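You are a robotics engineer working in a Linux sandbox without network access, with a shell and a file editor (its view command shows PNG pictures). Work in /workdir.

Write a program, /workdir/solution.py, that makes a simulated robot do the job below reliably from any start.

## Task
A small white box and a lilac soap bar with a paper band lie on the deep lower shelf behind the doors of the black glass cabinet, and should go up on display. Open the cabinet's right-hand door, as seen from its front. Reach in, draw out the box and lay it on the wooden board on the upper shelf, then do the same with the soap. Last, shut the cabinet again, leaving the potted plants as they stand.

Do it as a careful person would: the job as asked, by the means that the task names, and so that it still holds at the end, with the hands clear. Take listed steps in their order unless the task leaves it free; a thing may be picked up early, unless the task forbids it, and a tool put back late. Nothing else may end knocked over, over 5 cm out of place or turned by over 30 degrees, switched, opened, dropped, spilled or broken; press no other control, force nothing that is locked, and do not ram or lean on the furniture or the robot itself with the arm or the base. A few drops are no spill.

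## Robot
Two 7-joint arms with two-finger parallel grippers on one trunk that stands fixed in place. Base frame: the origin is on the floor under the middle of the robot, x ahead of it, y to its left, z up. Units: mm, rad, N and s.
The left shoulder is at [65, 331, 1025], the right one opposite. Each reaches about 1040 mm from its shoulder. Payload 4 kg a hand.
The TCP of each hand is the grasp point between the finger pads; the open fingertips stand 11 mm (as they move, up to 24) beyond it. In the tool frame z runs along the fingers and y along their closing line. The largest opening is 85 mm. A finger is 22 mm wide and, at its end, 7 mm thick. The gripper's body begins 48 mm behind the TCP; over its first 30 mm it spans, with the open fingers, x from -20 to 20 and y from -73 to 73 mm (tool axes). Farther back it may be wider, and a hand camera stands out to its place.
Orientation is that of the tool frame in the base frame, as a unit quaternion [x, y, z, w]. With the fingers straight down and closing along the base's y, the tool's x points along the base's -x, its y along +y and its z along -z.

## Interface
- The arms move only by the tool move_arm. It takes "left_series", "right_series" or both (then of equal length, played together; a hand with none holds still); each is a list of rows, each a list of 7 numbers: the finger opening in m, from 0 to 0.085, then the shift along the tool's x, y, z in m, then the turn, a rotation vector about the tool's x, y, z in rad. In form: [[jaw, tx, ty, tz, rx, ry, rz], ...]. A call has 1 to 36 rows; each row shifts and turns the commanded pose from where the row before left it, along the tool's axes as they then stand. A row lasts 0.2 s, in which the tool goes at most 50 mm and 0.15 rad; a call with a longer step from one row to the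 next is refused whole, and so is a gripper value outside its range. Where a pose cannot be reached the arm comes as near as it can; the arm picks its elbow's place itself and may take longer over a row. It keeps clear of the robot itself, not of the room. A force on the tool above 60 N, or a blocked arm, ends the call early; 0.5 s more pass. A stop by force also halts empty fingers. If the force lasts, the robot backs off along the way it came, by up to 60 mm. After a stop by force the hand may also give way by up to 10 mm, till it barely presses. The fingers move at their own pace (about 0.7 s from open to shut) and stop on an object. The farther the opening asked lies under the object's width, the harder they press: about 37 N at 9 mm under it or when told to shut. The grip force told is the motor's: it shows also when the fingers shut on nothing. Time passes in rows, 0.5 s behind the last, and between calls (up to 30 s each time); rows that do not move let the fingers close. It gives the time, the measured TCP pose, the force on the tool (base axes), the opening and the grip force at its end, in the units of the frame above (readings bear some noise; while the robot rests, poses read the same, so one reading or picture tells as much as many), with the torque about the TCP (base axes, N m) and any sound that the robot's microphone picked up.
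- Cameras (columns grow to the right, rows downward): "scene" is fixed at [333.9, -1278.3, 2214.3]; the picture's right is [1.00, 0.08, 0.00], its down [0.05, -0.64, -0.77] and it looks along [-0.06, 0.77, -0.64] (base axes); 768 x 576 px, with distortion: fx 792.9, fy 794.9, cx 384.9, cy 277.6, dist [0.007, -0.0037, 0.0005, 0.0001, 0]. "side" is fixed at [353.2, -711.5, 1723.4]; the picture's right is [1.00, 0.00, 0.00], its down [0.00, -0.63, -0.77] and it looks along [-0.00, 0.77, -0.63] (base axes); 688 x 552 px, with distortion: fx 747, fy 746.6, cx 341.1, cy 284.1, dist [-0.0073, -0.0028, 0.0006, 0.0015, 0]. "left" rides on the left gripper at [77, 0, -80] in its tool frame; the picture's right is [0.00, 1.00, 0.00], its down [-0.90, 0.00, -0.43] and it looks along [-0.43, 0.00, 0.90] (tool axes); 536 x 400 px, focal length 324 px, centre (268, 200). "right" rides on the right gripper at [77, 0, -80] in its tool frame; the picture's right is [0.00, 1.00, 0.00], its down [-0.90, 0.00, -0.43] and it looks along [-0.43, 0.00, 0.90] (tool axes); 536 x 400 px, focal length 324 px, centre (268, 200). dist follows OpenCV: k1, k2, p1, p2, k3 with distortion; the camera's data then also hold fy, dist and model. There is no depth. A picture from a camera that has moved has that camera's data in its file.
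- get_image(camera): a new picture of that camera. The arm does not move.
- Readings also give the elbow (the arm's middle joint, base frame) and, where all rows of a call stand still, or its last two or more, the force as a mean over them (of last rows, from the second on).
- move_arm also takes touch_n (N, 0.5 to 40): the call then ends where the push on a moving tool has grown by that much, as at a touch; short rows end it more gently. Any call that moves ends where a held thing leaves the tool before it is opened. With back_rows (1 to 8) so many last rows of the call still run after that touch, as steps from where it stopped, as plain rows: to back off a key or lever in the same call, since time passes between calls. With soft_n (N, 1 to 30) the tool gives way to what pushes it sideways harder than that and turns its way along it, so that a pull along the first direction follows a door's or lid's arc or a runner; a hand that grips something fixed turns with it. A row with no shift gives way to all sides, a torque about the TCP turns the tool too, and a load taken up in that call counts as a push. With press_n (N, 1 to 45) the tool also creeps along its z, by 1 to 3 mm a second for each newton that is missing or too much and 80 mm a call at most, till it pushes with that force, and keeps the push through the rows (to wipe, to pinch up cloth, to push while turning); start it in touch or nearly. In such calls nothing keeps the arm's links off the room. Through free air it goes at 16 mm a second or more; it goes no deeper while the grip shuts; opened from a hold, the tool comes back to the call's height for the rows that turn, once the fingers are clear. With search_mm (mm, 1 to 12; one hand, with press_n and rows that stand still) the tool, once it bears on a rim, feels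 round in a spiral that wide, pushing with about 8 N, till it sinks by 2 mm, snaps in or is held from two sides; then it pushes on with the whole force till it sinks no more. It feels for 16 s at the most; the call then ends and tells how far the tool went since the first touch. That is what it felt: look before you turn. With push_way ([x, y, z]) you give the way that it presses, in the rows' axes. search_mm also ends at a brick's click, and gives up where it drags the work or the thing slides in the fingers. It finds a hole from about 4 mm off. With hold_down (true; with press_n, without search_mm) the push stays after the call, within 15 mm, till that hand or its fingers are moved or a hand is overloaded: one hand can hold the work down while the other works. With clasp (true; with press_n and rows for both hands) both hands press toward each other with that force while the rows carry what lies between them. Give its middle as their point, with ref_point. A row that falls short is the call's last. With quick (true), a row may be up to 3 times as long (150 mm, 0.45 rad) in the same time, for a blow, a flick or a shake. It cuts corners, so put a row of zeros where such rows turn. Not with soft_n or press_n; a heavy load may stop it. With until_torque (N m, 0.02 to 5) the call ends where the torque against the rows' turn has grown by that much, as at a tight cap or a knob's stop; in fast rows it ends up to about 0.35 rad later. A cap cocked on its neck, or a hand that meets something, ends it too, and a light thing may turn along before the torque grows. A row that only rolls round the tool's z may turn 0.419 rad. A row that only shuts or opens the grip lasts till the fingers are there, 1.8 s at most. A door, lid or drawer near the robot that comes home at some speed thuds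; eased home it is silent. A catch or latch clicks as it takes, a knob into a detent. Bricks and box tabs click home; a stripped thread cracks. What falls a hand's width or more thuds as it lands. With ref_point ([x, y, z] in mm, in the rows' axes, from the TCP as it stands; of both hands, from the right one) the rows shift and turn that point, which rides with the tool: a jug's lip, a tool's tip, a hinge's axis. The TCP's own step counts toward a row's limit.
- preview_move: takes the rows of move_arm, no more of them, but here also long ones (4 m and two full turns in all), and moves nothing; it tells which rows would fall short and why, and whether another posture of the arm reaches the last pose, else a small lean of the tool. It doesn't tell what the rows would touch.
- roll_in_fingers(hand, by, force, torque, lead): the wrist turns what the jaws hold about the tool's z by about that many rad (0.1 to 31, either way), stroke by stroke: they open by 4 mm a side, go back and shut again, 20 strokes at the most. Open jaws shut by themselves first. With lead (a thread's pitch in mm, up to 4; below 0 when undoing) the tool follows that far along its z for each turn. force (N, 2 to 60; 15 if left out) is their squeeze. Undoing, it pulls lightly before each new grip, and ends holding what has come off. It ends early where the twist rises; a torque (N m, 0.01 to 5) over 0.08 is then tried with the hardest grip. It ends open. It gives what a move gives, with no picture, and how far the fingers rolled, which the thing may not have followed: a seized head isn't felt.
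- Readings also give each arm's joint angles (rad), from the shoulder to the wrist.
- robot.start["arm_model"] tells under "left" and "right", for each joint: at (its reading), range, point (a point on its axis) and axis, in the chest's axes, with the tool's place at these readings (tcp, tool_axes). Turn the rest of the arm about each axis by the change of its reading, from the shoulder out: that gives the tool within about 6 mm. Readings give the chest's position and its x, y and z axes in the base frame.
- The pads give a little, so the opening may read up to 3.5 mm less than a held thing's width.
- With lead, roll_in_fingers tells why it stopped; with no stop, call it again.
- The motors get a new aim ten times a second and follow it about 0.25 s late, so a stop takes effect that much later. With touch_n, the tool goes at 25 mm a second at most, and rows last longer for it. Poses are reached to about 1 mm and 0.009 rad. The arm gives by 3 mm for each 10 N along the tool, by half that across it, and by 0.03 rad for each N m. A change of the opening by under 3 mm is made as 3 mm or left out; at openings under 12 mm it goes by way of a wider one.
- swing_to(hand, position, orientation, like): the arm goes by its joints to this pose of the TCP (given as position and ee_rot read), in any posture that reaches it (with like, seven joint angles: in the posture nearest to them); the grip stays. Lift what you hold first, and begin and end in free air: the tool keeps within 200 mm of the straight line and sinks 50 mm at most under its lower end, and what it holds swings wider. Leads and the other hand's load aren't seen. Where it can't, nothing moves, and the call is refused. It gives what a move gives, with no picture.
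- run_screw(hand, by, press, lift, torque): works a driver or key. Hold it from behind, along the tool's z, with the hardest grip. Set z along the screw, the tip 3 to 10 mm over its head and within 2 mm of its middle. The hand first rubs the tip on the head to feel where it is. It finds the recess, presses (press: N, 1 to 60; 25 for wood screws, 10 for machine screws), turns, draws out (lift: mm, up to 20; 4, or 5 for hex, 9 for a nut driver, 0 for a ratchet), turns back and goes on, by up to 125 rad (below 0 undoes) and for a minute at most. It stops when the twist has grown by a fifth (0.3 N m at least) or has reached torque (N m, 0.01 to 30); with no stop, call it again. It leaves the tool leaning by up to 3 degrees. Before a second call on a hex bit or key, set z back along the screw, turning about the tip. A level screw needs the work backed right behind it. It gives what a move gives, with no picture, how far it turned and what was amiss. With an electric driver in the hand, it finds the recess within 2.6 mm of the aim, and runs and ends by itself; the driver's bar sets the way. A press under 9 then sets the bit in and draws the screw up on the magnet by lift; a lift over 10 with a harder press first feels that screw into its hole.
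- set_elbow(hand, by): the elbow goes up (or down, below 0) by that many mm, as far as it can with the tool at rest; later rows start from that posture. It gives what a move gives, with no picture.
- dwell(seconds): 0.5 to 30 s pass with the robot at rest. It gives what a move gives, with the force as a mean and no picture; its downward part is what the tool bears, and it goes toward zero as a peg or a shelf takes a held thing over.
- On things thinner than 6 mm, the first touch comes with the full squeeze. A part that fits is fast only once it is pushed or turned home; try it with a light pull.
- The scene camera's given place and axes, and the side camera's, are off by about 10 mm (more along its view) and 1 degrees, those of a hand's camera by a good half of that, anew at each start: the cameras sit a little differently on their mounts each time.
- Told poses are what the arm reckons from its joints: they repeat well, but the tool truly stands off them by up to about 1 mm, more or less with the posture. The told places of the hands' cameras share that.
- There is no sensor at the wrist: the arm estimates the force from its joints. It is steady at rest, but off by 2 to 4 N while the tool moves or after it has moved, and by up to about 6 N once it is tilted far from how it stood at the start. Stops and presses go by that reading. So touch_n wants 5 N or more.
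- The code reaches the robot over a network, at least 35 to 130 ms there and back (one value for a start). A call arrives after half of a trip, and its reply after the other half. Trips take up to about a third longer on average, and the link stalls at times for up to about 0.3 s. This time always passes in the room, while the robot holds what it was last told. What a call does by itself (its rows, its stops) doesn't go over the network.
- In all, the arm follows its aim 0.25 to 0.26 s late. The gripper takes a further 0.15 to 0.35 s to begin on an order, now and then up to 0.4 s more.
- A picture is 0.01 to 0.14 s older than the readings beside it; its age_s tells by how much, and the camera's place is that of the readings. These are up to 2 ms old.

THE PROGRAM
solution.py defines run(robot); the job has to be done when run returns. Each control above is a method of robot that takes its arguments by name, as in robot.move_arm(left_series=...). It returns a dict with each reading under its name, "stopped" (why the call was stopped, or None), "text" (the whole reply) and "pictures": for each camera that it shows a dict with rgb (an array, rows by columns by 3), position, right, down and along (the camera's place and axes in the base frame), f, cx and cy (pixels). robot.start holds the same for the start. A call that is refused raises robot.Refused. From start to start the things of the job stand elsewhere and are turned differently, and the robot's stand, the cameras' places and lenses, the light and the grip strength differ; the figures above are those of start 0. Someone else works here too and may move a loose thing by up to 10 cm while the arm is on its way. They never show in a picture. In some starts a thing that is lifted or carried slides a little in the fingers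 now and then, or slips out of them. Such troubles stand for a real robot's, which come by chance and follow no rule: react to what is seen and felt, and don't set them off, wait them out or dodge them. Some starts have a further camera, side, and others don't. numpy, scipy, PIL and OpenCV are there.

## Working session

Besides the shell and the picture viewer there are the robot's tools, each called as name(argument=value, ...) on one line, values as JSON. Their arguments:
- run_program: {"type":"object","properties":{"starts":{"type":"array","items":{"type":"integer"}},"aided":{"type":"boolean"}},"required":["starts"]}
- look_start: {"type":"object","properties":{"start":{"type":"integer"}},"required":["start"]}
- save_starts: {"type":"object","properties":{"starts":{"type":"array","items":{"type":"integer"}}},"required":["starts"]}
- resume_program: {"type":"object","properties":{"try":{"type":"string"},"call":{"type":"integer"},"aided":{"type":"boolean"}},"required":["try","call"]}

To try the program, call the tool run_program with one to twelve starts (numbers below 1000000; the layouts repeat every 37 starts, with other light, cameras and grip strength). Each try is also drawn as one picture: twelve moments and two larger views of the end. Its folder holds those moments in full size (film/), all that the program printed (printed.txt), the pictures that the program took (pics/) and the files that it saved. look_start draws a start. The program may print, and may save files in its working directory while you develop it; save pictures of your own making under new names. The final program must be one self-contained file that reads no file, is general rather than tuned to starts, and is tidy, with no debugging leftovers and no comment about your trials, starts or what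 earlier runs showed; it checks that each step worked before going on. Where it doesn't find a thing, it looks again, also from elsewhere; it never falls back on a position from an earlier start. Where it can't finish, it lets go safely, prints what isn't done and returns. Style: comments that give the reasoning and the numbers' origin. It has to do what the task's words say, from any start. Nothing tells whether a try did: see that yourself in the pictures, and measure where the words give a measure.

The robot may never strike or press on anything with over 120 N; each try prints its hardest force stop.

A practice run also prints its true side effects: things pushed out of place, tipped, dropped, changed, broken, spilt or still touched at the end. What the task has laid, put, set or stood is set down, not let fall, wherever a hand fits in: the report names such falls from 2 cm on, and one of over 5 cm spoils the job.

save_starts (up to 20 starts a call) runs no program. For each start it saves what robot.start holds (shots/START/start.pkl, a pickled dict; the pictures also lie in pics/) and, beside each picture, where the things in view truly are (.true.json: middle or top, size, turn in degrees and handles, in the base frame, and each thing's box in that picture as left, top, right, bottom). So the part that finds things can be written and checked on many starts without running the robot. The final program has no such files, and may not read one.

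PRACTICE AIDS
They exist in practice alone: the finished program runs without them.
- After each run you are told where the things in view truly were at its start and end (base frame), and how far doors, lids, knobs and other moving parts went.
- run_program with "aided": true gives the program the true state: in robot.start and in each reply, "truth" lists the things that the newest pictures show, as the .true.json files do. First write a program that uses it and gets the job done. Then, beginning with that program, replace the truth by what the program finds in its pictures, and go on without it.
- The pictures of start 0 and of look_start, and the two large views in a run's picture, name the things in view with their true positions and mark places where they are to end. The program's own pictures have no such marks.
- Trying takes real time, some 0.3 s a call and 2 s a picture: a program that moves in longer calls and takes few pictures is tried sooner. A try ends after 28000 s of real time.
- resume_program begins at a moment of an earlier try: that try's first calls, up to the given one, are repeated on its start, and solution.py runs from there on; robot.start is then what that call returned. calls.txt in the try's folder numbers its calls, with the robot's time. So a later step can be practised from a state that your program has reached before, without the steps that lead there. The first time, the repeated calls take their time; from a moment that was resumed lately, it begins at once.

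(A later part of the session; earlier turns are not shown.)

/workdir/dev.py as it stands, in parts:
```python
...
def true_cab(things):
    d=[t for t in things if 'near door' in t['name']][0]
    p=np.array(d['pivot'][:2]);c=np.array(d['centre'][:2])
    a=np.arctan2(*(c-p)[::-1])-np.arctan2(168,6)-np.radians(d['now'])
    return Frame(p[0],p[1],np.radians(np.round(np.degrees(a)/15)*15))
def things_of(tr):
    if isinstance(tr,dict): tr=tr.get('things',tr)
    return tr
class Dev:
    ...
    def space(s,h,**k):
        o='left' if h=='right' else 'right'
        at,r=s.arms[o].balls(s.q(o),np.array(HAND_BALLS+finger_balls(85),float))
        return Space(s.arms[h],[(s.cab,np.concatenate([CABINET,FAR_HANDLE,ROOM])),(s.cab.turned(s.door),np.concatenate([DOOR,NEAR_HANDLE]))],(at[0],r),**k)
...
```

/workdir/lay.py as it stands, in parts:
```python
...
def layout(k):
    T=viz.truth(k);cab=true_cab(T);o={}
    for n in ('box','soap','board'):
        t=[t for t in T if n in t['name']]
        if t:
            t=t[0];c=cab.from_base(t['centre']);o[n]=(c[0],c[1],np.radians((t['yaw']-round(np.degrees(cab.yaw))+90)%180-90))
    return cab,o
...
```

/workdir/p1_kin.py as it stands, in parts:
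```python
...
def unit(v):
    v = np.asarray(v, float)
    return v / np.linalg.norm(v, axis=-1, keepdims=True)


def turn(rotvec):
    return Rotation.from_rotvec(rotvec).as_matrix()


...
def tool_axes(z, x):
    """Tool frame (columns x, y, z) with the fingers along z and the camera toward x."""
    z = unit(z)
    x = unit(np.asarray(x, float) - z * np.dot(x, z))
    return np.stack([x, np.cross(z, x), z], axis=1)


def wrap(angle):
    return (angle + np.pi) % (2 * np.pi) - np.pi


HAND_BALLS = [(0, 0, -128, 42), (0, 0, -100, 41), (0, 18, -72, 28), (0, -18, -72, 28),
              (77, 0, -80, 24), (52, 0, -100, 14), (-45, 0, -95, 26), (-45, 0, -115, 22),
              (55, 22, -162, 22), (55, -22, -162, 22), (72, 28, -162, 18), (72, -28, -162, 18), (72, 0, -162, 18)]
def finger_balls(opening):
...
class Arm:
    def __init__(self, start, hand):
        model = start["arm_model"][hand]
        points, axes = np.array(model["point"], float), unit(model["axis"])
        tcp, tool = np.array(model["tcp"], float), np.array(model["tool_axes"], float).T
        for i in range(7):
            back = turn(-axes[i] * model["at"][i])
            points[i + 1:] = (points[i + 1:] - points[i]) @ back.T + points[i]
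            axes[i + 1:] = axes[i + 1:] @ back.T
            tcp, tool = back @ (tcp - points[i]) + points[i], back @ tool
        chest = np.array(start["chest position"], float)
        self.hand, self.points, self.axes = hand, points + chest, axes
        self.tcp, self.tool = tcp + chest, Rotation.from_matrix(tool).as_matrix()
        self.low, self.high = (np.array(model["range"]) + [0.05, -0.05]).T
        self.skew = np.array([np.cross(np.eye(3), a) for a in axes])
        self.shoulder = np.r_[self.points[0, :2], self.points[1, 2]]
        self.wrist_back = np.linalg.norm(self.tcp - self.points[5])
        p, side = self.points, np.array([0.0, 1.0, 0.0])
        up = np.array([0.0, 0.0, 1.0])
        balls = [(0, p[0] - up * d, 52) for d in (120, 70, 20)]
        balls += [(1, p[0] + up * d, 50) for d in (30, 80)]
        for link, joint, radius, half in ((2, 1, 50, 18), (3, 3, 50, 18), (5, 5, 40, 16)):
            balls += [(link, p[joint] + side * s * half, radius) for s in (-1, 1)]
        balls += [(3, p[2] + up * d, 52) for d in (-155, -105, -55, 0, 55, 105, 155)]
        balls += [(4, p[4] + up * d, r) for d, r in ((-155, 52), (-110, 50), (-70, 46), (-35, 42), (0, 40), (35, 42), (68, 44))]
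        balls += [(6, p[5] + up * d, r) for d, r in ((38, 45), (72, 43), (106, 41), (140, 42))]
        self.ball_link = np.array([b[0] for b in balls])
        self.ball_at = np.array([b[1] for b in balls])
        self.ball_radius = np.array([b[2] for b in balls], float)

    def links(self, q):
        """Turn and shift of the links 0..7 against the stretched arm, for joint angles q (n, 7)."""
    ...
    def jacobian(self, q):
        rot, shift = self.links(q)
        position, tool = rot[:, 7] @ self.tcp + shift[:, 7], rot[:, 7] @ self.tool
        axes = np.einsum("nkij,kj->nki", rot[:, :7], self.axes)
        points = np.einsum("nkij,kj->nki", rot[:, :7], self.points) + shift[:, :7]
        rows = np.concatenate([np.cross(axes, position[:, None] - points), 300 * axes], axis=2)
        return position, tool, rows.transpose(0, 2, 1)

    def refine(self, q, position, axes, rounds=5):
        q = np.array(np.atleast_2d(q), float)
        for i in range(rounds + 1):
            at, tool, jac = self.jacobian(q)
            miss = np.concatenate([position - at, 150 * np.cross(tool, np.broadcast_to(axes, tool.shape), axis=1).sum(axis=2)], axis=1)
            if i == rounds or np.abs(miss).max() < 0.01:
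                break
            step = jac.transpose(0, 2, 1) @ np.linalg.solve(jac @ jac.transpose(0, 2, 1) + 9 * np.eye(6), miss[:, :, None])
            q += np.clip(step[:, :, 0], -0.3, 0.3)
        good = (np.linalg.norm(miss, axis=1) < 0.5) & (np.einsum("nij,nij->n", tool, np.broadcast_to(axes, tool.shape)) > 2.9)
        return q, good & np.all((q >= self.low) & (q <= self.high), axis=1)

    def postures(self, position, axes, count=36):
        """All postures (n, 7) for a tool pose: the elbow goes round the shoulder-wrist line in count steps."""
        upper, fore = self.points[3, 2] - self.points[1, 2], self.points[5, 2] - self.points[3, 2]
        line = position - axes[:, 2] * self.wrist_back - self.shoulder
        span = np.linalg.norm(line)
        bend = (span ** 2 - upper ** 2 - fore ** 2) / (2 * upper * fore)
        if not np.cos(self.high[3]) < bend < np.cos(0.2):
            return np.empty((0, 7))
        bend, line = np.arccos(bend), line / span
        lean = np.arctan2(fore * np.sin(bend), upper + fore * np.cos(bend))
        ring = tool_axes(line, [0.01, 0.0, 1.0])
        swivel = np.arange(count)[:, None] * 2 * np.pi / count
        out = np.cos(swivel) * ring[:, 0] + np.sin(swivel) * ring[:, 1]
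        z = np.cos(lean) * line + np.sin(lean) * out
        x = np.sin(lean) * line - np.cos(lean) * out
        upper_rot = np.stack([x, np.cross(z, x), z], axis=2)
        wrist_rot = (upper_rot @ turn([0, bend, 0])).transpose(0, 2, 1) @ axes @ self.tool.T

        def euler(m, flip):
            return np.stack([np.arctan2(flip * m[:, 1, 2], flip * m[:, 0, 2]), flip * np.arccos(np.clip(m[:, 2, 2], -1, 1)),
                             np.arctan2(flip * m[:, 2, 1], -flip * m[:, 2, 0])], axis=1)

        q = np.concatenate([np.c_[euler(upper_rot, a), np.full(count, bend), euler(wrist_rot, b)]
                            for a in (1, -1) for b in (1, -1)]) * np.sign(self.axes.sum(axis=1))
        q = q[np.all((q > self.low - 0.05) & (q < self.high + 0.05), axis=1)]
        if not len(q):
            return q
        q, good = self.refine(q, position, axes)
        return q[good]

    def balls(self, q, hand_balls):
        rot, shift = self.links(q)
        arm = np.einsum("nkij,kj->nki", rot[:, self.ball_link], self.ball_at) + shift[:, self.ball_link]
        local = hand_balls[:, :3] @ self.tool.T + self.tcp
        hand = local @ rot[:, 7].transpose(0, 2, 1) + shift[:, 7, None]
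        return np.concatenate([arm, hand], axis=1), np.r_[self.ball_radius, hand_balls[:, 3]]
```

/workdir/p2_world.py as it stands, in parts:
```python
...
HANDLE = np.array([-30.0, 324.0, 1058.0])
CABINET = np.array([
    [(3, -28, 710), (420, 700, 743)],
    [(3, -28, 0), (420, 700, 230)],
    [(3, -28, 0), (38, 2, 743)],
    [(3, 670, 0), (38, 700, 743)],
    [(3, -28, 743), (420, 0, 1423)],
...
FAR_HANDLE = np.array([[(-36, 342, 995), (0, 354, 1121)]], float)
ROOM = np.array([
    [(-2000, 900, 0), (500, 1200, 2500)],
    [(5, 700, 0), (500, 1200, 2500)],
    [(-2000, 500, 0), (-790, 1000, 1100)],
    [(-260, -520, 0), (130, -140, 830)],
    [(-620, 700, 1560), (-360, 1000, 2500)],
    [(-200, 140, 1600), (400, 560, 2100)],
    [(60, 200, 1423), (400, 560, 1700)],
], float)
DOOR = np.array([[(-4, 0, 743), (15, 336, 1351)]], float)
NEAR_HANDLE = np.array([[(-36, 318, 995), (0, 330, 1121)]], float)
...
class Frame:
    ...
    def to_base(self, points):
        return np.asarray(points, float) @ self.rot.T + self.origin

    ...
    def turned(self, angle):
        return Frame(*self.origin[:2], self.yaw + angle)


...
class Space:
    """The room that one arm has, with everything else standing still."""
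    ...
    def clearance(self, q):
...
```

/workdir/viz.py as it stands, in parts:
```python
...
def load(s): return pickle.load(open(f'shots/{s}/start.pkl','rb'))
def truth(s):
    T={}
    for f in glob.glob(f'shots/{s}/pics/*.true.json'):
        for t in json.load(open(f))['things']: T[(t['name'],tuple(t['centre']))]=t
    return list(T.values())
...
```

```bash
cd /workdir && python3 - <<'E'
import re
s=open('p2_world.py').read()
s=s[:s.index('LEVER = ')].rstrip()+'\n'
s=s.replace("    [(60, 200, 1423), (400, 560, 1700)],\n","    [(60, 200, 1423), (400, 560, 1700)],\n    [(-2000, -900, 0), (-980, 500, 2500)],\n")
open('p2_world.py','w').write(s)
s=open('p1_kin.py').read()
s=s.replace("""        self.skew = np""","""        self.easy_low, self.easy_high = self.low + 0.22, self.high - 0.22
        self.skew = np""")
s=s.replace("""    def refine(self""","""    def elbow(self, q):
        rot, shift = self.links(q)
        return rot[:, 3] @ self.points[3] + shift[:, 3]

    def refine(self""")
s=s.replace("""    def postures(self""","""    def track(self, q, positions, axes):
        \"\"\"Postures (n, steps, 7) that arms starting at q (n, 7) take along tool poses, and whether they follow.\"\"\"
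        path, follows = [], []
        for k in range(positions.shape[-2]):
            q, good = self.refine(q, positions[..., k, :], axes[..., k, :, :], 3)
            path.append(q)
            follows.append(good)
        return np.stack(path, axis=1), np.stack(follows, axis=1)

    def postures(self""")
s=s.replace("np.abs(miss).max() < 0.01","np.abs(miss).max() < 0.1")
open('p1_kin.py','w').write(s)
E
cat > p3_plan.py <<'E'
from p2_world import *

# How far (mm) the arm's outer parts go, roughly, for one rad of each joint.
LEVER = np.array([600.0, 700.0, 450.0, 550.0, 300.0, 330.0, 200.0])
ELBOW_CALL = 700.0


def sweep(a, b):
    return np.linalg.norm((b - a) * LEVER, axis=-1)


def sweeps(a, b):
    a, b = a * LEVER, b * LEVER
    return np.sqrt(np.maximum((a * a).sum(1)[:, None] + (b * b).sum(1) - 2 * a @ b.T, 0))


class Tree:
    def __init__(self, roots, costs):
        self.q, self.cost = np.array(roots), np.array(costs, float)
        self.parent, self.by_elbow = np.full(len(roots), -1), np.zeros(len(roots), bool)

    def add(self, node, line, by_elbow):
        count = len(self.q)
        length = np.cumsum(sweep(np.vstack([self.q[node], line[:-1]]), line))
        self.cost = np.r_[self.cost, self.cost[node] + length + ELBOW_CALL * (by_elbow and not self.by_elbow[node])]
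        self.q, self.by_elbow = np.vstack([self.q, line]), np.r_[self.by_elbow, np.full(len(line), by_elbow)]
        self.parent = np.r_[self.parent, node, count + np.arange(len(line) - 1)]
        return len(self.q) - 1

    def branch(self, node):
        nodes = [node]
        while self.parent[nodes[-1]] >= 0:
            nodes.append(self.parent[nodes[-1]])
        return nodes


class Search:
    def __init__(self, space, start, goals, margin, rng, costs=None, loose=False):
        self.space, self.arm, self.margin, self.rng = space, space.arm, margin, rng
        self.trees = Tree([start], [0.0]), Tree(goals, np.zeros(len(goals)) if costs is None else costs)
        self.ends = np.vstack([start, goals])
        self.ends_room = space.clearance(self.ends) - 3.0
        self.low, self.high = (self.arm.low, self.arm.high) if loose else (self.arm.easy_low, self.arm.easy_high)

    def room_asked(self, q):
        return np.minimum(self.margin, (self.ends_room + 0.06 * sweeps(q, self.ends)).min(axis=1))

    def grow(self, tree, nodes, aims, by_elbow, steps):
        nodes, alive = np.array(nodes), np.arange(len(nodes))
        arrived, lines, q = np.zeros(len(nodes), bool), [[] for _ in nodes], tree.q[nodes]
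        for _ in range(0, steps, 6):
            if not len(alive):
                break
            block, sound, moving = [q], [], []
            for _ in range(6):
                _, strength, ways = np.linalg.svd(self.arm.jacobian(q)[2])
                gap = aims[alive] - q
                idle = ways[:, 6] * (ways[:, 6] * gap).sum(axis=1, keepdims=True)
                step = idle if by_elbow else gap - idle
                size = sweep(0, step)
                q = q + step * np.minimum(1, 26 / (size[:, None] + 1e-9))
                easy = ((q > self.low) | (step > 0)) & ((q < self.high) | (step < 0))
                block.append(q)
                sound.append(easy.all(axis=1) & (strength[:, 5] > 30))
                moving.append(size > 5)
            block, sound, moving = np.stack(block, axis=1), np.stack(sound, axis=1), np.stack(moving, axis=1)
            if by_elbow:
                moves = np.diff(self.arm.elbow(block.reshape(-1, 7)).reshape(len(alive), 7, 3), axis=1)
                sound &= np.abs(moves[..., 2]) > 0.22 * np.linalg.norm(moves, axis=2)
            good = np.logical_and.accumulate(sound & moving, axis=1)
            if good.any():
                states = block[:, 1:][good]
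                good[good] = self.space.clearance(states) >= self.room_asked(states)
            for k, count in enumerate(np.logical_and.accumulate(good, axis=1).sum(axis=1)):
                lines[alive[k]].extend(block[k, 1:count + 1])
                arrived[alive[k]] = count < 6 and not moving[k, count]
            alive, q = alive[good.all(axis=1)], q[good.all(axis=1)]
        for k, line in enumerate(lines):
            if len(line) > by_elbow:
                nodes[k] = tree.add(nodes[k], np.array(line), by_elbow)
        return nodes, arrived

    def join(self, side, nodes, targets):
        tree, other = self.trees[side], self.trees[1 - side]
        joins = []
        for by_elbow in (False, True, False):
            nodes, arrived = self.grow(tree, nodes, other.q[targets], by_elbow, 150)
            gaps = sweeps(tree.q[nodes], other.q) if len(nodes) else np.empty((0, 1))
            met = gaps.min(axis=1) < 35
            for node, gap in zip(nodes[met], gaps[met]):
                pair = node, int(np.argmin(gap))
                joins.append((tree.cost[pair[0]] + other.cost[pair[1]],) + (pair[::-1] if side else pair))
            nodes, targets = nodes[arrived & ~met], targets[arrived & ~met]
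        return joins

    def run(self, rounds):
        first, goals = self.trees[0].q[0], self.trees[1]
        distance = sweep(goals.q, first) + goals.cost
        near = np.argsort(distance * self.rng.uniform(1, 1.4, len(distance)))[:20]
        joins = self.join(0, np.zeros(len(near), int), near)
        for i in range(rounds):
            if joins and min(joins)[0] < (1.3 + 0.2 * i) * distance.min() + 150 * (i + 1):
                break
            side = i % 2
            tree, other = self.trees[side], self.trees[1 - side]
            aims = tree.q[self.rng.integers(len(tree.q), size=24)] + self.rng.normal(size=(24, 7)) * self.rng.uniform(40, 300, (24, 1)) / LEVER
            aims[::4] = self.rng.uniform(self.low, self.high, (6, 7))
            aims = np.clip(aims, self.low, self.high)
            nodes = np.argmin(sweeps(aims, tree.q) + 0.3 * tree.cost, axis=1)
            nodes = np.r_[self.grow(tree, nodes[:18], aims[:18], False, 18)[0], self.grow(tree, nodes[18:], aims[18:], True, 18)[0]]
            joins += self.join(side, nodes, np.argmin(sweeps(tree.q[nodes], other.q) + self.rng.uniform(0.1, 0.9, (24, 1)) * other.cost, axis=1))
        self.rounds = i
        if not joins:
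            return None
        (ahead, behind), (self.cost, a, b) = self.trees, min(joins)
        a, b = ahead.branch(a)[::-1], behind.branch(b)
        return np.vstack([ahead.q[a], behind.q[b]]), np.r_[ahead.by_elbow[a], False, behind.by_elbow[b[:-1]]]
E
cat > t_plan.py <<'E'
import sys,time,viz,lay
from dev import true_cab
from p3_plan import *
np.set_printoptions(precision=2,suppress=True,linewidth=170)
rng=np.random.default_rng(0)
def grip(az,pitch,roll=1): return tool_axes([np.cos(az)*np.cos(pitch),np.sin(az)*np.cos(pitch),-np.sin(pitch)],[0,0,roll])
for s in range(0,37,int(sys.argv[1])):
    st=viz.load(s);cab,o=lay.layout(s);arms={h:Arm(st,h) for h in ('left','right')};Q={h:np.array(st[h+'_joint angles']) for h in arms}
    for h,oh,door,P,az,pitch in (('right','left',0,(-120,230,1058),45,0),('left','right',80,(60,170,850),0,30)):
        at,r=arms[oh].balls(Q[oh],np.array(HAND_BALLS+finger_balls(85),float));at=at[0]
        if door: at,r=at[:5],r[:5]
        sp=Space(arms[h],[(cab,np.concatenate([CABINET,FAR_HANDLE,ROOM]))]+([(cab.turned(np.radians(door)),np.concatenate([DOOR,NEAR_HANDLE]))] if not door else []),(at,r))
        t=time.time()
        G=np.concatenate([arms[h].postures(cab.to_base(P),cab.rot@grip(np.radians(a+az),np.radians(pitch)),48) for a in (-15,0,15)])
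        G=G[((G>arms[h].easy_low)&(G<arms[h].easy_high)).all(1)]
        if len(G): G=G[sp.clearance(G)>25]
        if not len(G): print(s,h,'no goals');continue
        S=Search(sp,Q[h],G,30,rng);out=S.run(40)
        if out is None: print(s,h,len(G),'FAIL %.1f'%(time.time()-t),sp.clearance(Q[h]),[len(t.q) for t in S.trees]);continue
        q,e=out
        print(s,h,len(G),'t %.1f'%(time.time()-t),'rounds',S.rounds,'n',len(q),'cost %d'%S.cost,'direct %d'%sweep(G,Q[h]).min(),'elbows',(np.diff(e.astype(int))>0).sum(),'start room %d'%sp.clearance(Q[h])[0])
E
OMP_NUM_THREADS=1 python3 t_plan.py 1
```

```text
0 right no goals
0 left 72 t 0.5 rounds 29 n 148 cost 5076 direct 1023 elbows 2 start room 24
1 right 148 t 0.1 rounds 0 n 39 cost 947 direct 847 elbows 0 start room 94
1 left 111 t 0.0 rounds 0 n 62 cost 1559 direct 1462 elbows 0 start room 10
2 right 73 t 0.2 rounds 4 n 85 cost 2857 direct 1366 elbows 1 start room 86
2 left 49 t 0.5 rounds 20 n 164 cost 4851 direct 1287 elbows 1 start room 32
3 right no goals
3 left 72 t 0.1 rounds 4 n 82 cost 2753 direct 1409 elbows 1 start room -19
4 right 73 t 0.8 rounds 26 n 79 cost 1992 direct 1530 elbows 0 start room -10
4 left 49 t 0.1 rounds 1 n 66 cost 1650 direct 1218 elbows 0 start room 33
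5 right no goals
5 left 112 t 0.7 rounds 32 n 146 cost 4426 direct 1440 elbows 1 start room 31
6 right no goals
6 left 111 FAIL 0.6 [-16.76] [2144, 2668]
7 right 89 t 0.1 rounds 0 n 34 cost 819 direct 799 elbows 0 start room 104
7 left 174 t 0.1 rounds 1 n 65 cost 1628 direct 1299 elbows 0 start room 31
8 right 73 t 0.2 rounds 7 n 127 cost 3218 direct 1372 elbows 0 start room 83
8 left 49 t 0.1 rounds 4 n 115 cost 3622 direct 1390 elbows 1 start room 31
9 right 96 t 0.0 rounds 0 n 35 cost 851 direct 834 elbows 0 start room 74
9 left 143 t 0.1 rounds 5 n 70 cost 2452 direct 961 elbows 1 start room -25
10 right no goals
10 left 240 t 0.0 rounds 0 n 49 cost 1217 direct 1162 elbows 0 start room 31
11 right no goals
11 left 112 t 0.5 rounds 29 n 127 cost 3909 direct 962 elbows 1 start room 31
12 right no goals
12 left 112 t 0.0 rounds 0 n 52 cost 1299 direct 1234 elbows 0 start room 31
13 right no goals
13 left 112 t 0.1 rounds 3 n 71 cost 1793 direct 1295 elbows 0 start room 6
14 right 89 t 0.0 rounds 0 n 34 cost 828 direct 813 elbows 0 start room 69
14 left 174 t 0.4 rounds 21 n 92 cost 2313 direct 989 elbows 0 start room -4
15 right no goals
15 left 240 t 0.0 rounds 0 n 49 cost 1212 direct 1156 elbows 0 start room 31
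16 right 148 t 0.1 rounds 0 n 37 cost 890 direct 829 elbows 0 start room 84
16 left 111 t 0.2 rounds 7 n 80 cost 2012 direct 939 elbows 0 start room 19
17 right no goals
17 left 112 t 0.0 rounds 0 n 52 cost 1299 direct 1237 elbows 0 start room 31
18 right no goals
18 left 72 t 0.4 rounds 17 n 133 cost 3385 direct 1524 elbows 0 start room 24
19 right 96 t 0.0 rounds 0 n 34 cost 818 direct 802 elbows 0 start room 79
19 left 141 t 0.2 rounds 9 n 117 cost 4298 direct 966 elbows 2 start room -25
20 right 89 t 0.1 rounds 0 n 33 cost 792 direct 777 elbows 0 start room 82
20 left 174 t 0.0 rounds 1 n 59 cost 1468 direct 926 elbows 0 start room -25
21 right no goals
21 left 112 t 0.3 rounds 11 n 109 cost 2759 direct 1443 elbows 0 start room 74
22 right 89 t 0.1 rounds 0 n 33 cost 788 direct 777 elbows 0 start room 101
22 left 174 t 0.1 rounds 2 n 68 cost 2413 direct 1315 elbows 1 start room -2
23 right 149 t 0.1 rounds 0 n 35 cost 852 direct 804 elbows 0 start room 77
23 left 111 t 0.1 rounds 3 n 86 cost 2182 direct 1178 elbows 0 start room 0
24 right 110 t 0.1 rounds 0 n 33 cost 801 direct 779 elbows 0 start room 107
24 left 168 t 0.1 rounds 5 n 91 cost 3001 direct 1384 elbows 1 start room 13
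25 right 111 t 0.1 rounds 0 n 33 cost 801 direct 780 elbows 0 start room 107
25 left 168 t 0.1 rounds 5 n 37 cost 904 direct 767 elbows 0 start room 12
26 right 89 t 0.1 rounds 0 n 33 cost 805 direct 795 elbows 0 start room 87
26 left 174 t 0.2 rounds 7 n 85 cost 2831 direct 979 elbows 1 start room -24
27 right 110 t 0.1 rounds 0 n 34 cost 818 direct 793 elbows 0 start room 77
27 left 168 t 0.1 rounds 2 n 75 cost 2582 direct 1345 elbows 1 start room 0
28 right 89 t 0.0 rounds 0 n 33 cost 790 direct 777 elbows 0 start room 85
28 left 174 t 0.2 rounds 8 n 98 cost 3137 direct 981 elbows 1 start room -25
29 right 89 t 0.0 rounds 0 n 33 cost 787 direct 778 elbows 0 start room 89
29 left 174 t 0.3 rounds 15 n 84 cost 2115 direct 988 elbows 0 start room -2
30 right 89 t 0.0 rounds 0 n 34 cost 811 direct 783 elbows 0 start room 66
30 left 174 t 0.2 rounds 8 n 75 cost 2567 direct 985 elbows 1 start room -1
31 right no goals
31 left 240 t 0.0 rounds 0 n 49 cost 1215 direct 1153 elbows 0 start room 31
32 right 111 t 0.1 rounds 0 n 38 cost 919 direct 867 elbows 0 start room 61
32 left 168 t 0.0 rounds 0 n 59 cost 1479 direct 1352 elbows 0 start room -1
33 right 89 t 0.1 rounds 0 n 34 cost 822 direct 780 elbows 0 start room 71
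33 left 174 t 0.2 rounds 13 n 82 cost 2750 direct 984 elbows 1 start room -1
34 right no goals
34 left 290 t 0.1 rounds 1 n 52 cost 1299 direct 1136 elbows 0 start room 31
35 right no goals
35 left 240 t 0.0 rounds 0 n 49 cost 1206 direct 1154 elbows 0 start room 31
36 right no goals
36 left 111 FAIL 0.6 [-16.31] [1573, 2575]
```

```bash
cd /workdir && cat > t_door.py <<'E'
import sys,time,viz,lay
from p3_plan import *
np.set_printoptions(precision=2,suppress=True,linewidth=170)
rng=np.random.default_rng(0)
def aimed(az,pitch,roll=1):
    az,pitch,roll=np.broadcast_arrays(az,pitch,roll)
    z=np.stack([np.cos(az)*np.cos(pitch),np.sin(az)*np.cos(pitch),-np.sin(pitch)],-1)
    y=np.stack([np.sin(az),-np.cos(az),0*az],-1)*roll[...,None]
    return np.stack([np.cross(y,z),y,z],-1)
print(aimed(0,0))
for s in (0,2,5,6,10,34,7,1,24,9):
    st=viz.load(s);cab,o=lay.layout(s);arms={h:Arm(st,h) for h in ('left','right')};Q={h:np.array(st[h+'_joint angles']) for h in arms}
    for h,oh in (('right','left'),('left','right')):
      for az0 in (10,30,45):
        arm=arms[h];t=time.time()
        at,r=arms[oh].balls(Q[oh],np.array(HAND_BALLS+finger_balls(85),float));at,r=at[0,:9],r[:9]
        def space(a): return Space(arm,[(cab,np.concatenate([CABINET,ROOM])),(cab.turned(a),DOOR)],(at,r),10)
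        def pose(a,az,p,roll,back=0):
            D=cab.turned(a);R=D.rot@aimed(az,p,roll);return D.to_base(HANDLE)-R[...,2]*(14+back),R
        P=[]
        for p in np.radians([-30,0,15,30,45,55]):
            for roll in (1,-1):
                G=arm.postures(*pose(0,np.radians(az0),p,roll),24)
                P+= [np.r_[g,p,roll] for g in G]
        if not P: print(s,h,az0,'none');continue
        P=np.array(P);q=P[:,:7]
        easy=lambda q:((q>arm.easy_low)&(q<arm.easy_high)).all(1)
        q2,ok=arm.refine(q,*pose(0,np.radians(az0),P[:,7],P[:,8],45),8)
        P=P[easy(q)&(space(0).clearance(q)>2)&ok&easy(q2)&(space(0).clearance(q2)>20)]
        if not len(P): print(s,h,az0,'none');continue
        n0=len(P);P=P[rng.integers(len(P),size=1500)];q=P[:,:7];rate=rng.uniform(-2,.3,len(P));prate=rng.normal(size=len(P))*.0
        best=0
        for a in np.radians(np.arange(5,101,5)):
            az=np.clip(np.radians(az0)+rate*a,-1.1,1.1);p=np.clip(P[:,7]+prate*a,-1,1)
            q,ok=arm.refine(q,*pose(a,az,p,P[:,8]));sp=space(a);sp.hand=np.array(HAND_BALLS,float)
            sp=Space(arm,[],(at,r),10,touchable=[(cab,np.concatenate([CABINET,ROOM])),(cab.turned(a),DOOR)])
            ok&=easy(q)&(sp.clearance(q)>15)
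            if not ok.any(): break
            q,P,rate,prate,best=q[ok],P[ok],rate[ok],prate[ok],a
        print(s,h,az0,'n',n0,'max',round(np.degrees(best)),'left',len(P),'pitch',np.unique(np.degrees(P[:,7]).round()*P[:,8]+P[:,8]*.1),'rate %.1f..%.1f'%(rate.min(),rate.max()),'t %.1f'%(time.time()-t))
E
OMP_NUM_THREADS=1 python3 t_door.py
```

```text
[[ 0.  0.  1.]
 [ 0. -1.  0.]
 [ 1.  0. -0.]]
0 right 10 n 115 max 95 left 1 pitch [-55.1] rate 0.3..0.3 t 0.3
0 right 30 n 122 max 100 left 2 pitch [-55.1] rate 0.1..0.1 t 0.3
0 right 45 n 90 max 100 left 3 pitch [-45.1] rate -0.0..0.1 t 0.3
0 left 10 n 82 max 50 left 1 pitch [-55.1] rate -0.4..-0.4 t 0.3
0 left 30 n 87 max 50 left 1 pitch [-55.1] rate -0.9..-0.9 t 0.3
0 left 45 n 62 max 50 left 3 pitch [-55.1] rate -1.3..-1.2 t 0.3
2 right 10 n 197 max 100 left 14 pitch [-55.1 -45.1] rate -0.2..0.3 t 0.4
2 right 30 n 262 max 100 left 23 pitch [-55.1 -45.1 -30.1  30.1] rate -0.3..0.3 t 0.4
2 right 45 n 302 max 100 left 48 pitch [-55.1 -45.1 -30.1 -29.9 -15.1  -0.1   0.1  15.1  29.9  30.1] rate -0.5..0.3 t 0.4
2 left 10 n 103 max 75 left 2 pitch [-55.1] rate -0.6..-0.5 t 0.2
2 left 30 n 98 max 75 left 3 pitch [-55.1] rate -0.9..-0.8 t 0.4
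2 left 45 n 145 max 80 left 1 pitch [-55.1] rate -1.1..-1.1 t 0.3
5 right 10 n 122 max 90 left 4 pitch [-55.1] rate 0.1..0.2 t 0.3
5 right 30 n 89 max 95 left 3 pitch [-55.1] rate -0.2..-0.1 t 0.3
5 right 45 n 116 max 100 left 4 pitch [-55.1 -45.1] rate -0.4..0.1 t 0.3
5 left 10 n 107 max 65 left 2 pitch [-55.1] rate -1.0..-1.0 t 0.2
5 left 30 n 90 max 60 left 11 pitch [-55.1 -45.1] rate -1.4..-0.9 t 0.2
5 left 45 n 99 max 65 left 5 pitch [-55.1] rate -1.5..-1.4 t 0.2
6 right 10 n 66 max 55 left 1 pitch [-55.1] rate -1.2..-1.2 t 0.2
6 right 30 n 28 max 50 left 31 pitch [-55.1] rate -1.7..-1.6 t 0.2
6 right 45 n 58 max 55 left 1 pitch [-55.1] rate 0.1..0.1 t 0.1
6 left 10 n 38 max 50 left 2 pitch [-55.1] rate -1.3..-1.3 t 0.2
6 left 30 n 18 max 40 left 16 pitch [-55.1] rate -2.0..-1.8 t 0.2
6 left 45 none
10 right 10 n 136 max 85 left 3 pitch [-55.1] rate 0.2..0.2 t 0.3
10 right 30 n 119 max 100 left 1 pitch [-55.1] rate -0.3..-0.3 t 0.3
10 right 45 n 188 max 100 left 8 pitch [-55.1 -45.1] rate -0.6..0.0 t 0.3
10 left 10 n 118 max 75 left 13 pitch [-45.1] rate -2.0..-1.0 t 0.3
10 left 30 n 134 max 75 left 8 pitch [-55.1 -45.1] rate -2.0..-1.1 t 0.3
10 left 45 n 194 max 75 left 11 pitch [-55.1 -45.1] rate -2.0..-1.4 t 0.2
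34 right 10 n 87 max 50 left 1 pitch [-55.1] rate 0.3..0.3 t 0.2
34 right 30 n 117 max 85 left 4 pitch [-55.1] rate -0.2..0.0 t 0.2
34 right 45 n 126 max 100 left 1 pitch [-55.1] rate -0.5..-0.5 t 0.2
34 left 10 n 100 max 55 left 62 pitch [-55.1 -45.1 -30.1  30.1] rate -2.0..-1.0 t 0.2
34 left 30 n 62 max 55 left 40 pitch [-55.1 -45.1] rate -2.0..-1.4 t 0.2
34 left 45 n 18 max 10 left 57 pitch [-29.9  29.9] rate -0.7..-0.4 t 0.1
7 right 10 n 106 max 100 left 11 pitch [-55.1 -45.1] rate -0.9..-0.6 t 0.4
7 right 30 n 203 max 100 left 18 pitch [-55.1 -45.1  30.1] rate -1.2..-0.6 t 0.4
7 right 45 n 239 max 100 left 50 pitch [-55.1 -45.1 -30.1 -29.9 -15.1  -0.1   0.1  15.1  30.1] rate -1.5..-0.7 t 0.4
7 left 10 n 58 max 55 left 20 pitch [-55.1 -45.1] rate -2.0..-1.2 t 0.2
7 left 30 n 93 max 60 left 6 pitch [-45.1] rate -1.9..-1.6 t 0.2
7 left 45 n 24 max 55 left 3 pitch [-55.1] rate -1.8..-1.7 t 0.2
1 right 10 n 377 max 100 left 52 pitch [-55.1 -45.1 -30.1 -29.9 -15.1  -0.1   0.1  15.1  29.9  30.1] rate -1.8..-0.2 t 0.4
1 right 30 n 436 max 100 left 76 pitch [-55.1 -45.1 -30.1 -15.1  -0.1   0.1  15.1  29.9  30.1] rate -1.7..-0.4 t 0.4
1 right 45 n 435 max 100 left 71 pitch [-45.1 -30.1 -15.1  -0.1   0.1  15.1  29.9  30.1] rate -1.6..-0.6 t 0.4
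1 left 10 n 90 max 75 left 1 pitch [-55.1] rate -0.9..-0.9 t 0.3
1 left 30 n 248 max 80 left 1 pitch [-45.1] rate -1.2..-1.2 t 0.3
1 left 45 n 301 max 80 left 8 pitch [-45.1] rate -2.0..-1.4 t 0.3
24 right 10 n 195 max 100 left 12 pitch [-55.1 -45.1 -30.1  30.1] rate -0.9..-0.3 t 0.3
24 right 30 n 266 max 100 left 31 pitch [-55.1 -45.1 -30.1 -15.1  15.1  29.9  30.1] rate -1.4..-0.6 t 0.4
24 right 45 n 275 max 100 left 68 pitch [-55.1 -45.1 -30.1 -29.9 -15.1  -0.1   0.1  15.1  30.1] rate -1.5..-0.7 t 0.4
24 left 10 n 104 max 60 left 8 pitch [-45.1] rate -2.0..-1.2 t 0.2
24 left 30 n 148 max 65 left 13 pitch [-55.1 -45.1] rate -2.0..-1.3 t 0.2
24 left 45 n 184 max 65 left 1 pitch [-45.1] rate -1.7..-1.7 t 0.2
9 right 10 n 131 max 100 left 12 pitch [-55.1 -45.1] rate -0.7..-0.4 t 0.3
9 right 30 n 144 max 100 left 16 pitch [-55.1 -45.1] rate -1.1..-0.7 t 0.4
9 right 45 n 233 max 100 left 32 pitch [-55.1 -45.1 -30.1 -15.1  15.1  30.1] rate -1.3..-0.7 t 0.4
9 left 10 n 84 max 55 left 7 pitch [-45.1] rate -1.9..-1.5 t 0.2
9 left 30 n 86 max 55 left 15 pitch [-45.1] rate -1.9..-1.6 t 0.2
9 left 45 n 118 max 60 left 3 pitch [-55.1 -45.1] rate -1.8..-1.6 t 0.1
```

```bash
cd /workdir && python3 - <<'E'
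s=open('p1_kin.py').read()
s=s.replace('''def wrap(angle):''','''def aimed(heading, pitch, up=1.0):
    """Tool frames with a level closing line; the camera rides above (up = 1) or below (up = -1) the fingers."""
    heading, pitch, up = np.broadcast_arrays(heading, pitch, up)
    z = np.stack([np.cos(heading) * np.cos(pitch), np.sin(heading) * np.cos(pitch), -np.sin(pitch)], axis=-1)
    y = np.stack([np.sin(heading), -np.cos(heading), 0.0 * heading], axis=-1) * up[..., None]
    return np.stack([np.cross(y, z), y, z], axis=-1)


def straight(start, end, step=20.0):
    """Tool poses from one pose (left out) to another, at most step mm or step / 400 rad apart."""
    rotvec = Rotation.from_matrix(start[1].T @ end[1]).as_rotvec()
    count = int(max(np.linalg.norm(end[0] - start[0]), 400 * np.linalg.norm(rotvec)) / step) + 1
    share = np.arange(1, count + 1)[:, None] / count
    return start[0] + share * (end[0] - start[0]), start[1] @ turn(share * rotvec)


def wrap(angle):''')
s=s.replace('''    def elbow(self''','''    def easy(self, q):
        return np.all((q > self.easy_low) & (q < self.easy_high), axis=-1)

    def elbow(self''')
open('p1_kin.py','w').write(s)
s=open('p3_plan.py').read()
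s=s.replace("(1.3 + 0.2 * i) * distance.min() + 150 * (i + 1)","(1.2 + 0.02 * i) * distance.min() + 20 * i + 100")
open('p3_plan.py','w').write(s)
E
cat > p4_body.py <<'E'
from p3_plan import *


class Stuck(Exception):
    pass


class Body:
    def __init__(self, robot):
        self.robot, self.now, self.rng = robot, robot.start, np.random.default_rng(1)
        self.arms = {hand: Arm(robot.start, hand) for hand in ("left", "right")}
        self.jaw = {hand: 85.0 for hand in self.arms}
        self.log = []

    def joints(self, hand):
        return np.array(self.now[hand + "_joint angles"], float)

    def pose(self, hand):
        return np.array(self.now[hand + "_position"], float), Rotation.from_quat(self.now[hand + "_ee_rot"]).as_matrix()

    def force(self, hand):
        return np.array(self.now[hand + "_ft_force"], float)

    def width(self, hand):
        return self.now[hand + "_width"]

    def send(self, hand, positions, axes, **options):
        """One call through tool poses; tells why it was stopped, or None."""
        at, tool = self.pose(hand)
        at, tool = np.vstack([at, positions]), np.concatenate([[tool], axes])
        shifts = np.einsum("nji,nj->ni", tool[:-1], np.diff(at, axis=0)) / 1000
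        turns = Rotation.from_matrix(tool[:-1].transpose(0, 2, 1) @ tool[1:]).as_rotvec()
        rows = np.c_[np.full(len(shifts), self.jaw[hand] / 1000), shifts, turns]
        before = self.joints(hand)  #DEV
        self.now = self.robot.move_arm(**{hand + "_series": rows.tolist()}, **options)
        self.log.append((hand, before, positions, axes, self.joints(hand), self.now["stopped"]))  #DEV
        return self.now["stopped"]

    def shift(self, hand, position, axes=None, step=20.0, **options):
        here = self.pose(hand)
        return self.send(hand, *straight(here, (position, here[1] if axes is None else axes), step), **options)

    def grip(self, hand, opening):
        self.jaw[hand] = opening
        self.now = self.robot.move_arm(**{hand + "_series": [[opening / 1000] + [0.0] * 6]})
        return self.width(hand)

    def paced(self, space, line):
        """Postures, one for each row, along a line of postures: slow in tight places and round corners."""
        at, tool = space.arm.pose(line)
        steps = np.diff(line, axis=0)
        turns = Rotation.from_matrix(tool[:-1].transpose(0, 2, 1) @ tool[1:]).magnitude()
        ways = unit(steps * LEVER + 1e-9)
        corners = np.arccos(np.clip((ways[1:] * ways[:-1]).sum(axis=1), -1, 1))
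        rows = np.max([np.linalg.norm(np.diff(at, axis=0), axis=1) / np.clip(space.clearance(line[1:]) + 8, 20, 42),
                       turns / 0.12, np.abs(steps).max(axis=1) / 0.14], axis=0)
        rows = np.r_[0, np.cumsum(rows + 0.4 * (np.r_[corners, 0] + np.r_[0, corners]))]
        marks = np.linspace(0, rows[-1], int(rows[-1]) + 2)[1:]
        return np.stack([np.interp(marks, rows, line[:, i]) for i in range(7)], axis=1)

    def follow(self, space, path, by_elbow):
        """Go along a planned path; False where the arm has left it."""
        arm, hand = space.arm, space.arm.hand
        for part in np.split(np.arange(1, len(path)), np.flatnonzero(np.diff(by_elbow[1:])) + 1):
            if by_elbow[part[0]]:
                rise = arm.elbow(path[part[-1]])[0, 2] - arm.elbow(self.joints(hand))[0, 2]
                self.now = self.robot.set_elbow(hand=hand, by=float(rise + 2.5 * np.sign(rise)))
                print("   elbow %.0f miss" % rise, (self.joints(hand) - path[part[-1]]).round(2))  #DEV
                if sweep(self.joints(hand), path[part[-1]]) > 60:
                    return False
                continue
            rows = self.paced(space, path[part[0] - 1:part[-1] + 1])
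            while len(rows):
                count = 24 if arm.easy(np.vstack([self.joints(hand), rows[:24]])).all() else 5
                if self.send(hand, *arm.pose(rows[:count])):
                    raise Stuck(f"the {hand} arm met something on its way")
                print("   rows", len(rows[:count]), "miss %.0f" % sweep(self.joints(hand), rows[:count][-1]), (self.joints(hand) - rows[:count][-1]).round(2))  #DEV
                if sweep(self.joints(hand), rows[:count][-1]) > 60:
                    return False
                rows = rows[count:]
        return True

    def travel(self, space, goals, costs=None, margin=30.0):
        """Bring an arm to one of the postures; gives its number, or None where no way is found."""
        hand = space.arm.hand
        for _ in range(8):
            for share, rounds, loose in ((1.0, 100, False), (0.7, 150, False), (0.5, 300, True)):
                search = Search(space, self.joints(hand), goals, margin * share, self.rng, costs, loose)
                plan = search.run(rounds)
                if plan:
                    break
            else:
                return None
            print("  path", hand, "share", share, "rounds", search.rounds, "cost %.0f" % search.cost, "t %.1f" % self.now["t"])  #DEV
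            if self.follow(space, *plan):
                return int(np.argmin(sweep(goals, plan[0][-1])))
        return None
E
cat > p6_door.py <<'E'
from p4_body import *

OTHER = {"left": "right", "right": "left"}
BAR_HEADING = np.radians(45)


class Cell(Body):
    def __init__(self, robot):
        super().__init__(robot)
        self.cabinet, self.door = None, 0.0

    def balls(self, hand, q=None):
        q = self.joints(hand) if q is None else q
        at, radius = self.arms[hand].balls(q, np.array(HAND_BALLS + finger_balls(self.jaw[hand]), float))
        return at.reshape(-1, 3), np.tile(radius, len(at))

    def space(self, hand, opening=None, door=None, alone=False, at_handle=False):
        at, radius = self.balls(OTHER[hand])
        other = (at[:9], radius[:9]) if alone else (at, radius)
        fixed = self.cabinet, np.concatenate([CABINET, FAR_HANDLE, ROOM])
        leaf = self.cabinet.turned(self.door if door is None else door)
        opening = self.jaw[hand] if opening is None else opening
        if at_handle:
            return Space(self.arms[hand], [], other, opening, touchable=[fixed, (leaf, DOOR)])
        return Space(self.arms[hand], [fixed, (leaf, np.concatenate([DOOR, NEAR_HANDLE]))], other, opening)

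    def bar_pose(self, angle, heading, pitch, up, back=0.0):
        """Tool poses that hold the handle's bar 11 mm inside the foremost corner of the pads."""
        leaf = self.cabinet.turned(angle)
        axes = leaf.rot @ aimed(heading, pitch, up)
        level = aimed(heading + leaf.yaw, 0.0)[..., 2]
        corner = 24 * np.cos(pitch) + 11 * np.abs(np.sin(pitch))
        lift = 15 * np.sin(pitch) + 12
        return leaf.to_base(HANDLE) - level * np.asarray(corner - 11 + back)[..., None] + np.asarray(lift)[..., None] * [0, 0, 1], axes

    def door_ways(self, hand, widest):
        arm, grips = self.arms[hand], []
        for pitch in np.radians([0, 20, 35, 45, 55]):
            for up in (1, -1):
                grips += [np.r_[q, pitch, up] for q in arm.postures(*self.bar_pose(0, BAR_HEADING, pitch, up), 36)]
        grips = np.array(grips).reshape(-1, 9)
        before, good = arm.refine(grips[:, :7], *self.bar_pose(0, BAR_HEADING, grips[:, 7], grips[:, 8], 45), 8)
        good &= arm.easy(before) & arm.easy(grips[:, :7]) & (self.space(hand, 24, 0, alone=True).clearance(before) > 15)
        pick = self.rng.choice(np.flatnonzero(good), 2000)
        before, q, pitch, up = before[pick], grips[pick, :7], grips[pick, 7], grips[pick, 8]
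        rate, alive, paths = self.rng.uniform(-1.8, 0.2, len(q)), np.arange(len(q)), []
        for angle in np.arange(0, widest + 0.01, np.radians(5)):
            heading = np.clip(BAR_HEADING + rate[alive] * angle, -1.0, 1.0)
            new, good = arm.refine(q[alive], *self.bar_pose(angle, heading, pitch[alive], up[alive]))
            good &= arm.easy(new) & (self.space(hand, 8, angle, alone=True, at_handle=True).clearance(new) > (20 if angle > 0.2 else 5))
            if good.sum() < 4:
                break
            q = q.copy()
            q[alive] = new
            alive = alive[good]
            paths.append(q)
        return before[alive], np.stack(paths, axis=1)[alive], pitch[alive], up[alive], rate[alive]

    def make_way(self, hand, balls, doors):
        """Move an idle arm out of the room that the other arm and the door will sweep."""
        arm = self.arms[hand]
        wanted = self.space(hand)
        wanted.other = balls
        wanted.solids += [(self.cabinet.turned(angle), np.concatenate([DOOR, NEAR_HANDLE])) for angle in doors]
        if Space(arm, wanted.solids[1:], balls).clearance(self.joints(hand))[0] > 28:
            return
        goals = self.joints(hand) + self.rng.normal(size=(1500, 7)) * self.rng.uniform(30, 400, (1500, 1)) / LEVER
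        goals = np.clip(goals, arm.easy_low + 0.1, arm.easy_high - 0.1)
        goals = goals[self.space(hand).clearance(goals) > 30]
        goals = goals[wanted.clearance(goals) > 30]
        if not len(goals) or self.travel(self.space(hand), goals[np.argsort(sweep(goals, self.joints(hand)))[:150]]) is None:
            raise Stuck(f"the {hand} arm finds no place to wait")
E
cat > solution.py <<'E'
import sys,pickle,time;sys.path.insert(0,'/workdir')
from p6_door import *
from dev import true_cab,things_of
def run(robot):
    c=Cell(robot);c.cabinet=true_cab(things_of(robot.start['truth']));h='right'
    try:
        pv=robot.preview_move(right_series=[[0.085,0,0,-.02,0,0,0]]);print({k:v for k,v in pv.items() if k not in('pictures','truth')})
        before,paths,pitch,up,rate=c.door_ways(h,np.radians(85))
        print(paths.shape,np.unique(pitch*up))
        cost=np.abs(rate)*300+sweep(before,c.joints(h))
        k=np.argmin(cost)
        c.make_way('left',c.balls(h,np.vstack([before[k],paths[k,::2]])),np.radians([15,30,45,60,75,90]))
        c.jaw[h]=24
        ok=c.space(h).clearance(before)>12
        idx=np.flatnonzero(ok);k=idx[c.travel(c.space(h),before[idx],np.abs(rate[idx])*300)]
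        print('pitch',pitch[k],up[k],rate[k],c.now['t'])
        snap=lambda:robot.get_image(camera=h)
        snap()
        print(c.shift(h,*c.bar_pose(0,BAR_HEADING,pitch[k],up[k]),step=5,touch_n=8),c.force(h));snap()
        print('width',c.grip(h,0),c.force(h));snap()
        A=np.radians(np.r_[1,2,3,4,np.arange(6,(paths.shape[1]-1)*5+.1,3)])
        def go(A):
            P=[c.bar_pose(a,np.clip(BAR_HEADING+rate[k]*a,-1,1),pitch[k],up[k]) for a in A]
            st=c.send(h,np.array([p[0] for p in P]),np.array([p[1] for p in P]))
            D=c.cabinet.turned(A[-1])
            print('angle %.0f'%np.degrees(A[-1]),st,'F',(c.force(h)@D.rot).round(1),'T',np.round(c.now[h+'_ft_torque'],2),'off',((c.pose(h)[0]-P[-1][0])@D.rot).round(1),'w',c.width(h),[t['now'] for t in things_of(c.now['truth']) if 'near door' in t['name']],c.now['text'][-150:] if 'sound' in c.now['text'] else '')
        for a in np.split(A,[1,2,4,10,16,22]): go(a)
        snap();robot.get_image(camera='scene')
        print(c.now['text'])
        print(c.grip(h,24));c.now=robot.dwell(seconds=3);print([t['now'] for t in things_of(robot.get_image(camera='scene')['truth']) if 'near door' in t['name']]);print(c.grip(h,0))
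        for a in np.split(np.r_[A[::-1][1:],0.005,0],[8,16,22,len(A)-3,len(A)-1,len(A)]): go(a)
        print(c.now['text'])
        c.grip(h,24);c.shift(h,*c.bar_pose(0,BAR_HEADING,pitch[k],up[k],45))
    finally:
        pickle.dump(c.log,open('log.pkl','wb'))
E
cat > fake.py <<'E'
"""Kinematic stand-in for the robot: pinv tracking, no physics."""
import viz,json
from p3_plan import *
class Fake:
    class Refused(Exception): pass
    def __init__(s,k):
        s.start=viz.load(k);s.start['truth']=viz.truth(k);s.now=dict(s.start);s.arms={h:Arm(s.start,h) for h in ('left','right')};s.trace=[];s.calls=0
        for h in s.arms: s.set(h,np.array(s.start[h+'_joint angles']))
        s.start=dict(s.now)
    def set(s,h,q):
        p,R=s.arms[h].pose(q);s.now[h+'_joint angles']=q;s.now[h+'_position']=p;s.now[h+'_ee_rot']=Rotation.from_matrix(R).as_quat()
        s.trace.append((h,q))
    def move_arm(s,left_series=None,right_series=None,**k):
        h='left' if left_series else 'right';rows=np.array(left_series or right_series);a=s.arms[h];q=np.array(s.now[h+'_joint angles']);p,R=a.pose(q)
        assert len(rows)<=36 and np.linalg.norm(rows[:,1:4],axis=1).max()<=.05 and np.linalg.norm(rows[:,4:],axis=1).max()<=.15,rows
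        for r in rows:
            d=R@r[1:4]*500
            for i in range(2):
                p=p+d;R=R@turn(r[4:]/2);q=a.refine(q,p,R)[0][0]
            s.set(h,q)
        s.now[h+'_width']=rows[-1,0]*1000;s.now['t']+=.2*len(rows)+.6;s.calls+=1
        return dict(s.now)
    def set_elbow(s,hand,by):
        a=s.arms[hand];q=np.array(s.now[hand+'_joint angles']);p,R=a.pose(q);z=a.elbow(q)[0,2]+by
        for i in range(400):
            if abs(a.elbow(q)[0,2]-z)<5: break
            n=np.linalg.svd(a.jacobian(q)[2][0])[2][6]
            n*=np.sign((a.elbow(q+n*.001)-a.elbow(q))[0,2]*by)
            q2,ok=a.refine(q+n*.02,p,R)
            if not ok[0] or (a.elbow(q2)-a.elbow(q))[0,2]*by<=0: break
            q=q2[0];s.set(hand,q)
        s.now['t']+=1+i*.04;s.calls+=1
        return dict(s.now)
    def preview_move(s,**k): return {}
    def get_image(s,camera): return dict(s.now)
    def dwell(s,seconds): return dict(s.now)
E
cat > t_fake.py <<'E'
import sys,fake,solution
for k in sys.argv[1:]:
    print('=====',k);solution.run(fake.Fake(int(k)))
E
OMP_NUM_THREADS=1 python3 t_fake.py 0 6 9 2>&1 | cut -c1-170 | grep -v "^angle\|^left_\|^right_"
```

```text
===== 0
{}
(24, 18, 7) [-0.96  -0.785 -0.611  0.611]
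  path right share 1.0 rounds 20 cost 2167 t 0.0
   rows 5 miss 0 [-0.  0. -0. -0. -0.  0.  0.]
   rows 24 miss 4 [-0.01 -0.   -0.    0.   -0.    0.    0.  ]
   rows 22 miss 31 [-0.02  0.02 -0.04  0.    0.05 -0.02 -0.04]
pitch 0.7853981633974483 -1.0 0.030473592447189057 12.0
None [0. 0. 0.]
width 0.0 [0. 0. 0.]
t: 0.0
chest position: [-0.0, -0.0, 1024.7]
chest axes: [[1.0, 0.0, 0.0], [0.0, 1.0, 0.0], [0.0, 0.0, 1.0]]
24.0
[0.0]
0.0
t: 0.0
chest position: [-0.0, -0.0, 1024.7]
chest axes: [[1.0, 0.0, 0.0], [0.0, 1.0, 0.0], [0.0, 0.0, 1.0]]
===== 6
{}
(9, 12, 7) [-0.96]
  path right share 1.0 rounds 3 cost 901 t 0.0
   rows 5 miss 0 [ 0.  0.  0.  0.  0.  0. -0.]
   rows 16 miss 13 [ 0.02  0.01  0.01  0.    0.01 -0.01 -0.01]
pitch 0.9599310885968813 -1.0 0.026514893050880284 5.4
None [0. 0. 0.]
width 0.0 [0. 0. 0.]
Traceback (most recent call last):
  File "/workdir/t_fake.py", line 3, in <module>
    print('=====',k);solution.run(fake.Fake(int(k)))
                     ~~~~~~~~~~~~^^^^^^^^^^^^^^^^^^^
  File "/workdir/solution.py", line 27, in run
    for a in np.split(A,[1,2,4,10,16,22]): go(a)
                                           ~~^^^
  File "/workdir/solution.py", line 24, in go
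    st=c.send(h,np.array([p[0] for p in P]),np.array([p[1] for p in P]))
  File "/workdir/p4_body.py", line 30, in send
    at, tool = np.vstack([at, positions]), np.concatenate([[tool], axes])
               ~~~~~~~~~^^^^^^^^^^^^^^^^^
ValueError: all the input array dimensions except for the concatenation axis must match exactly, but along dimension 1, the array at index 0 has size 3 and the array at i
```

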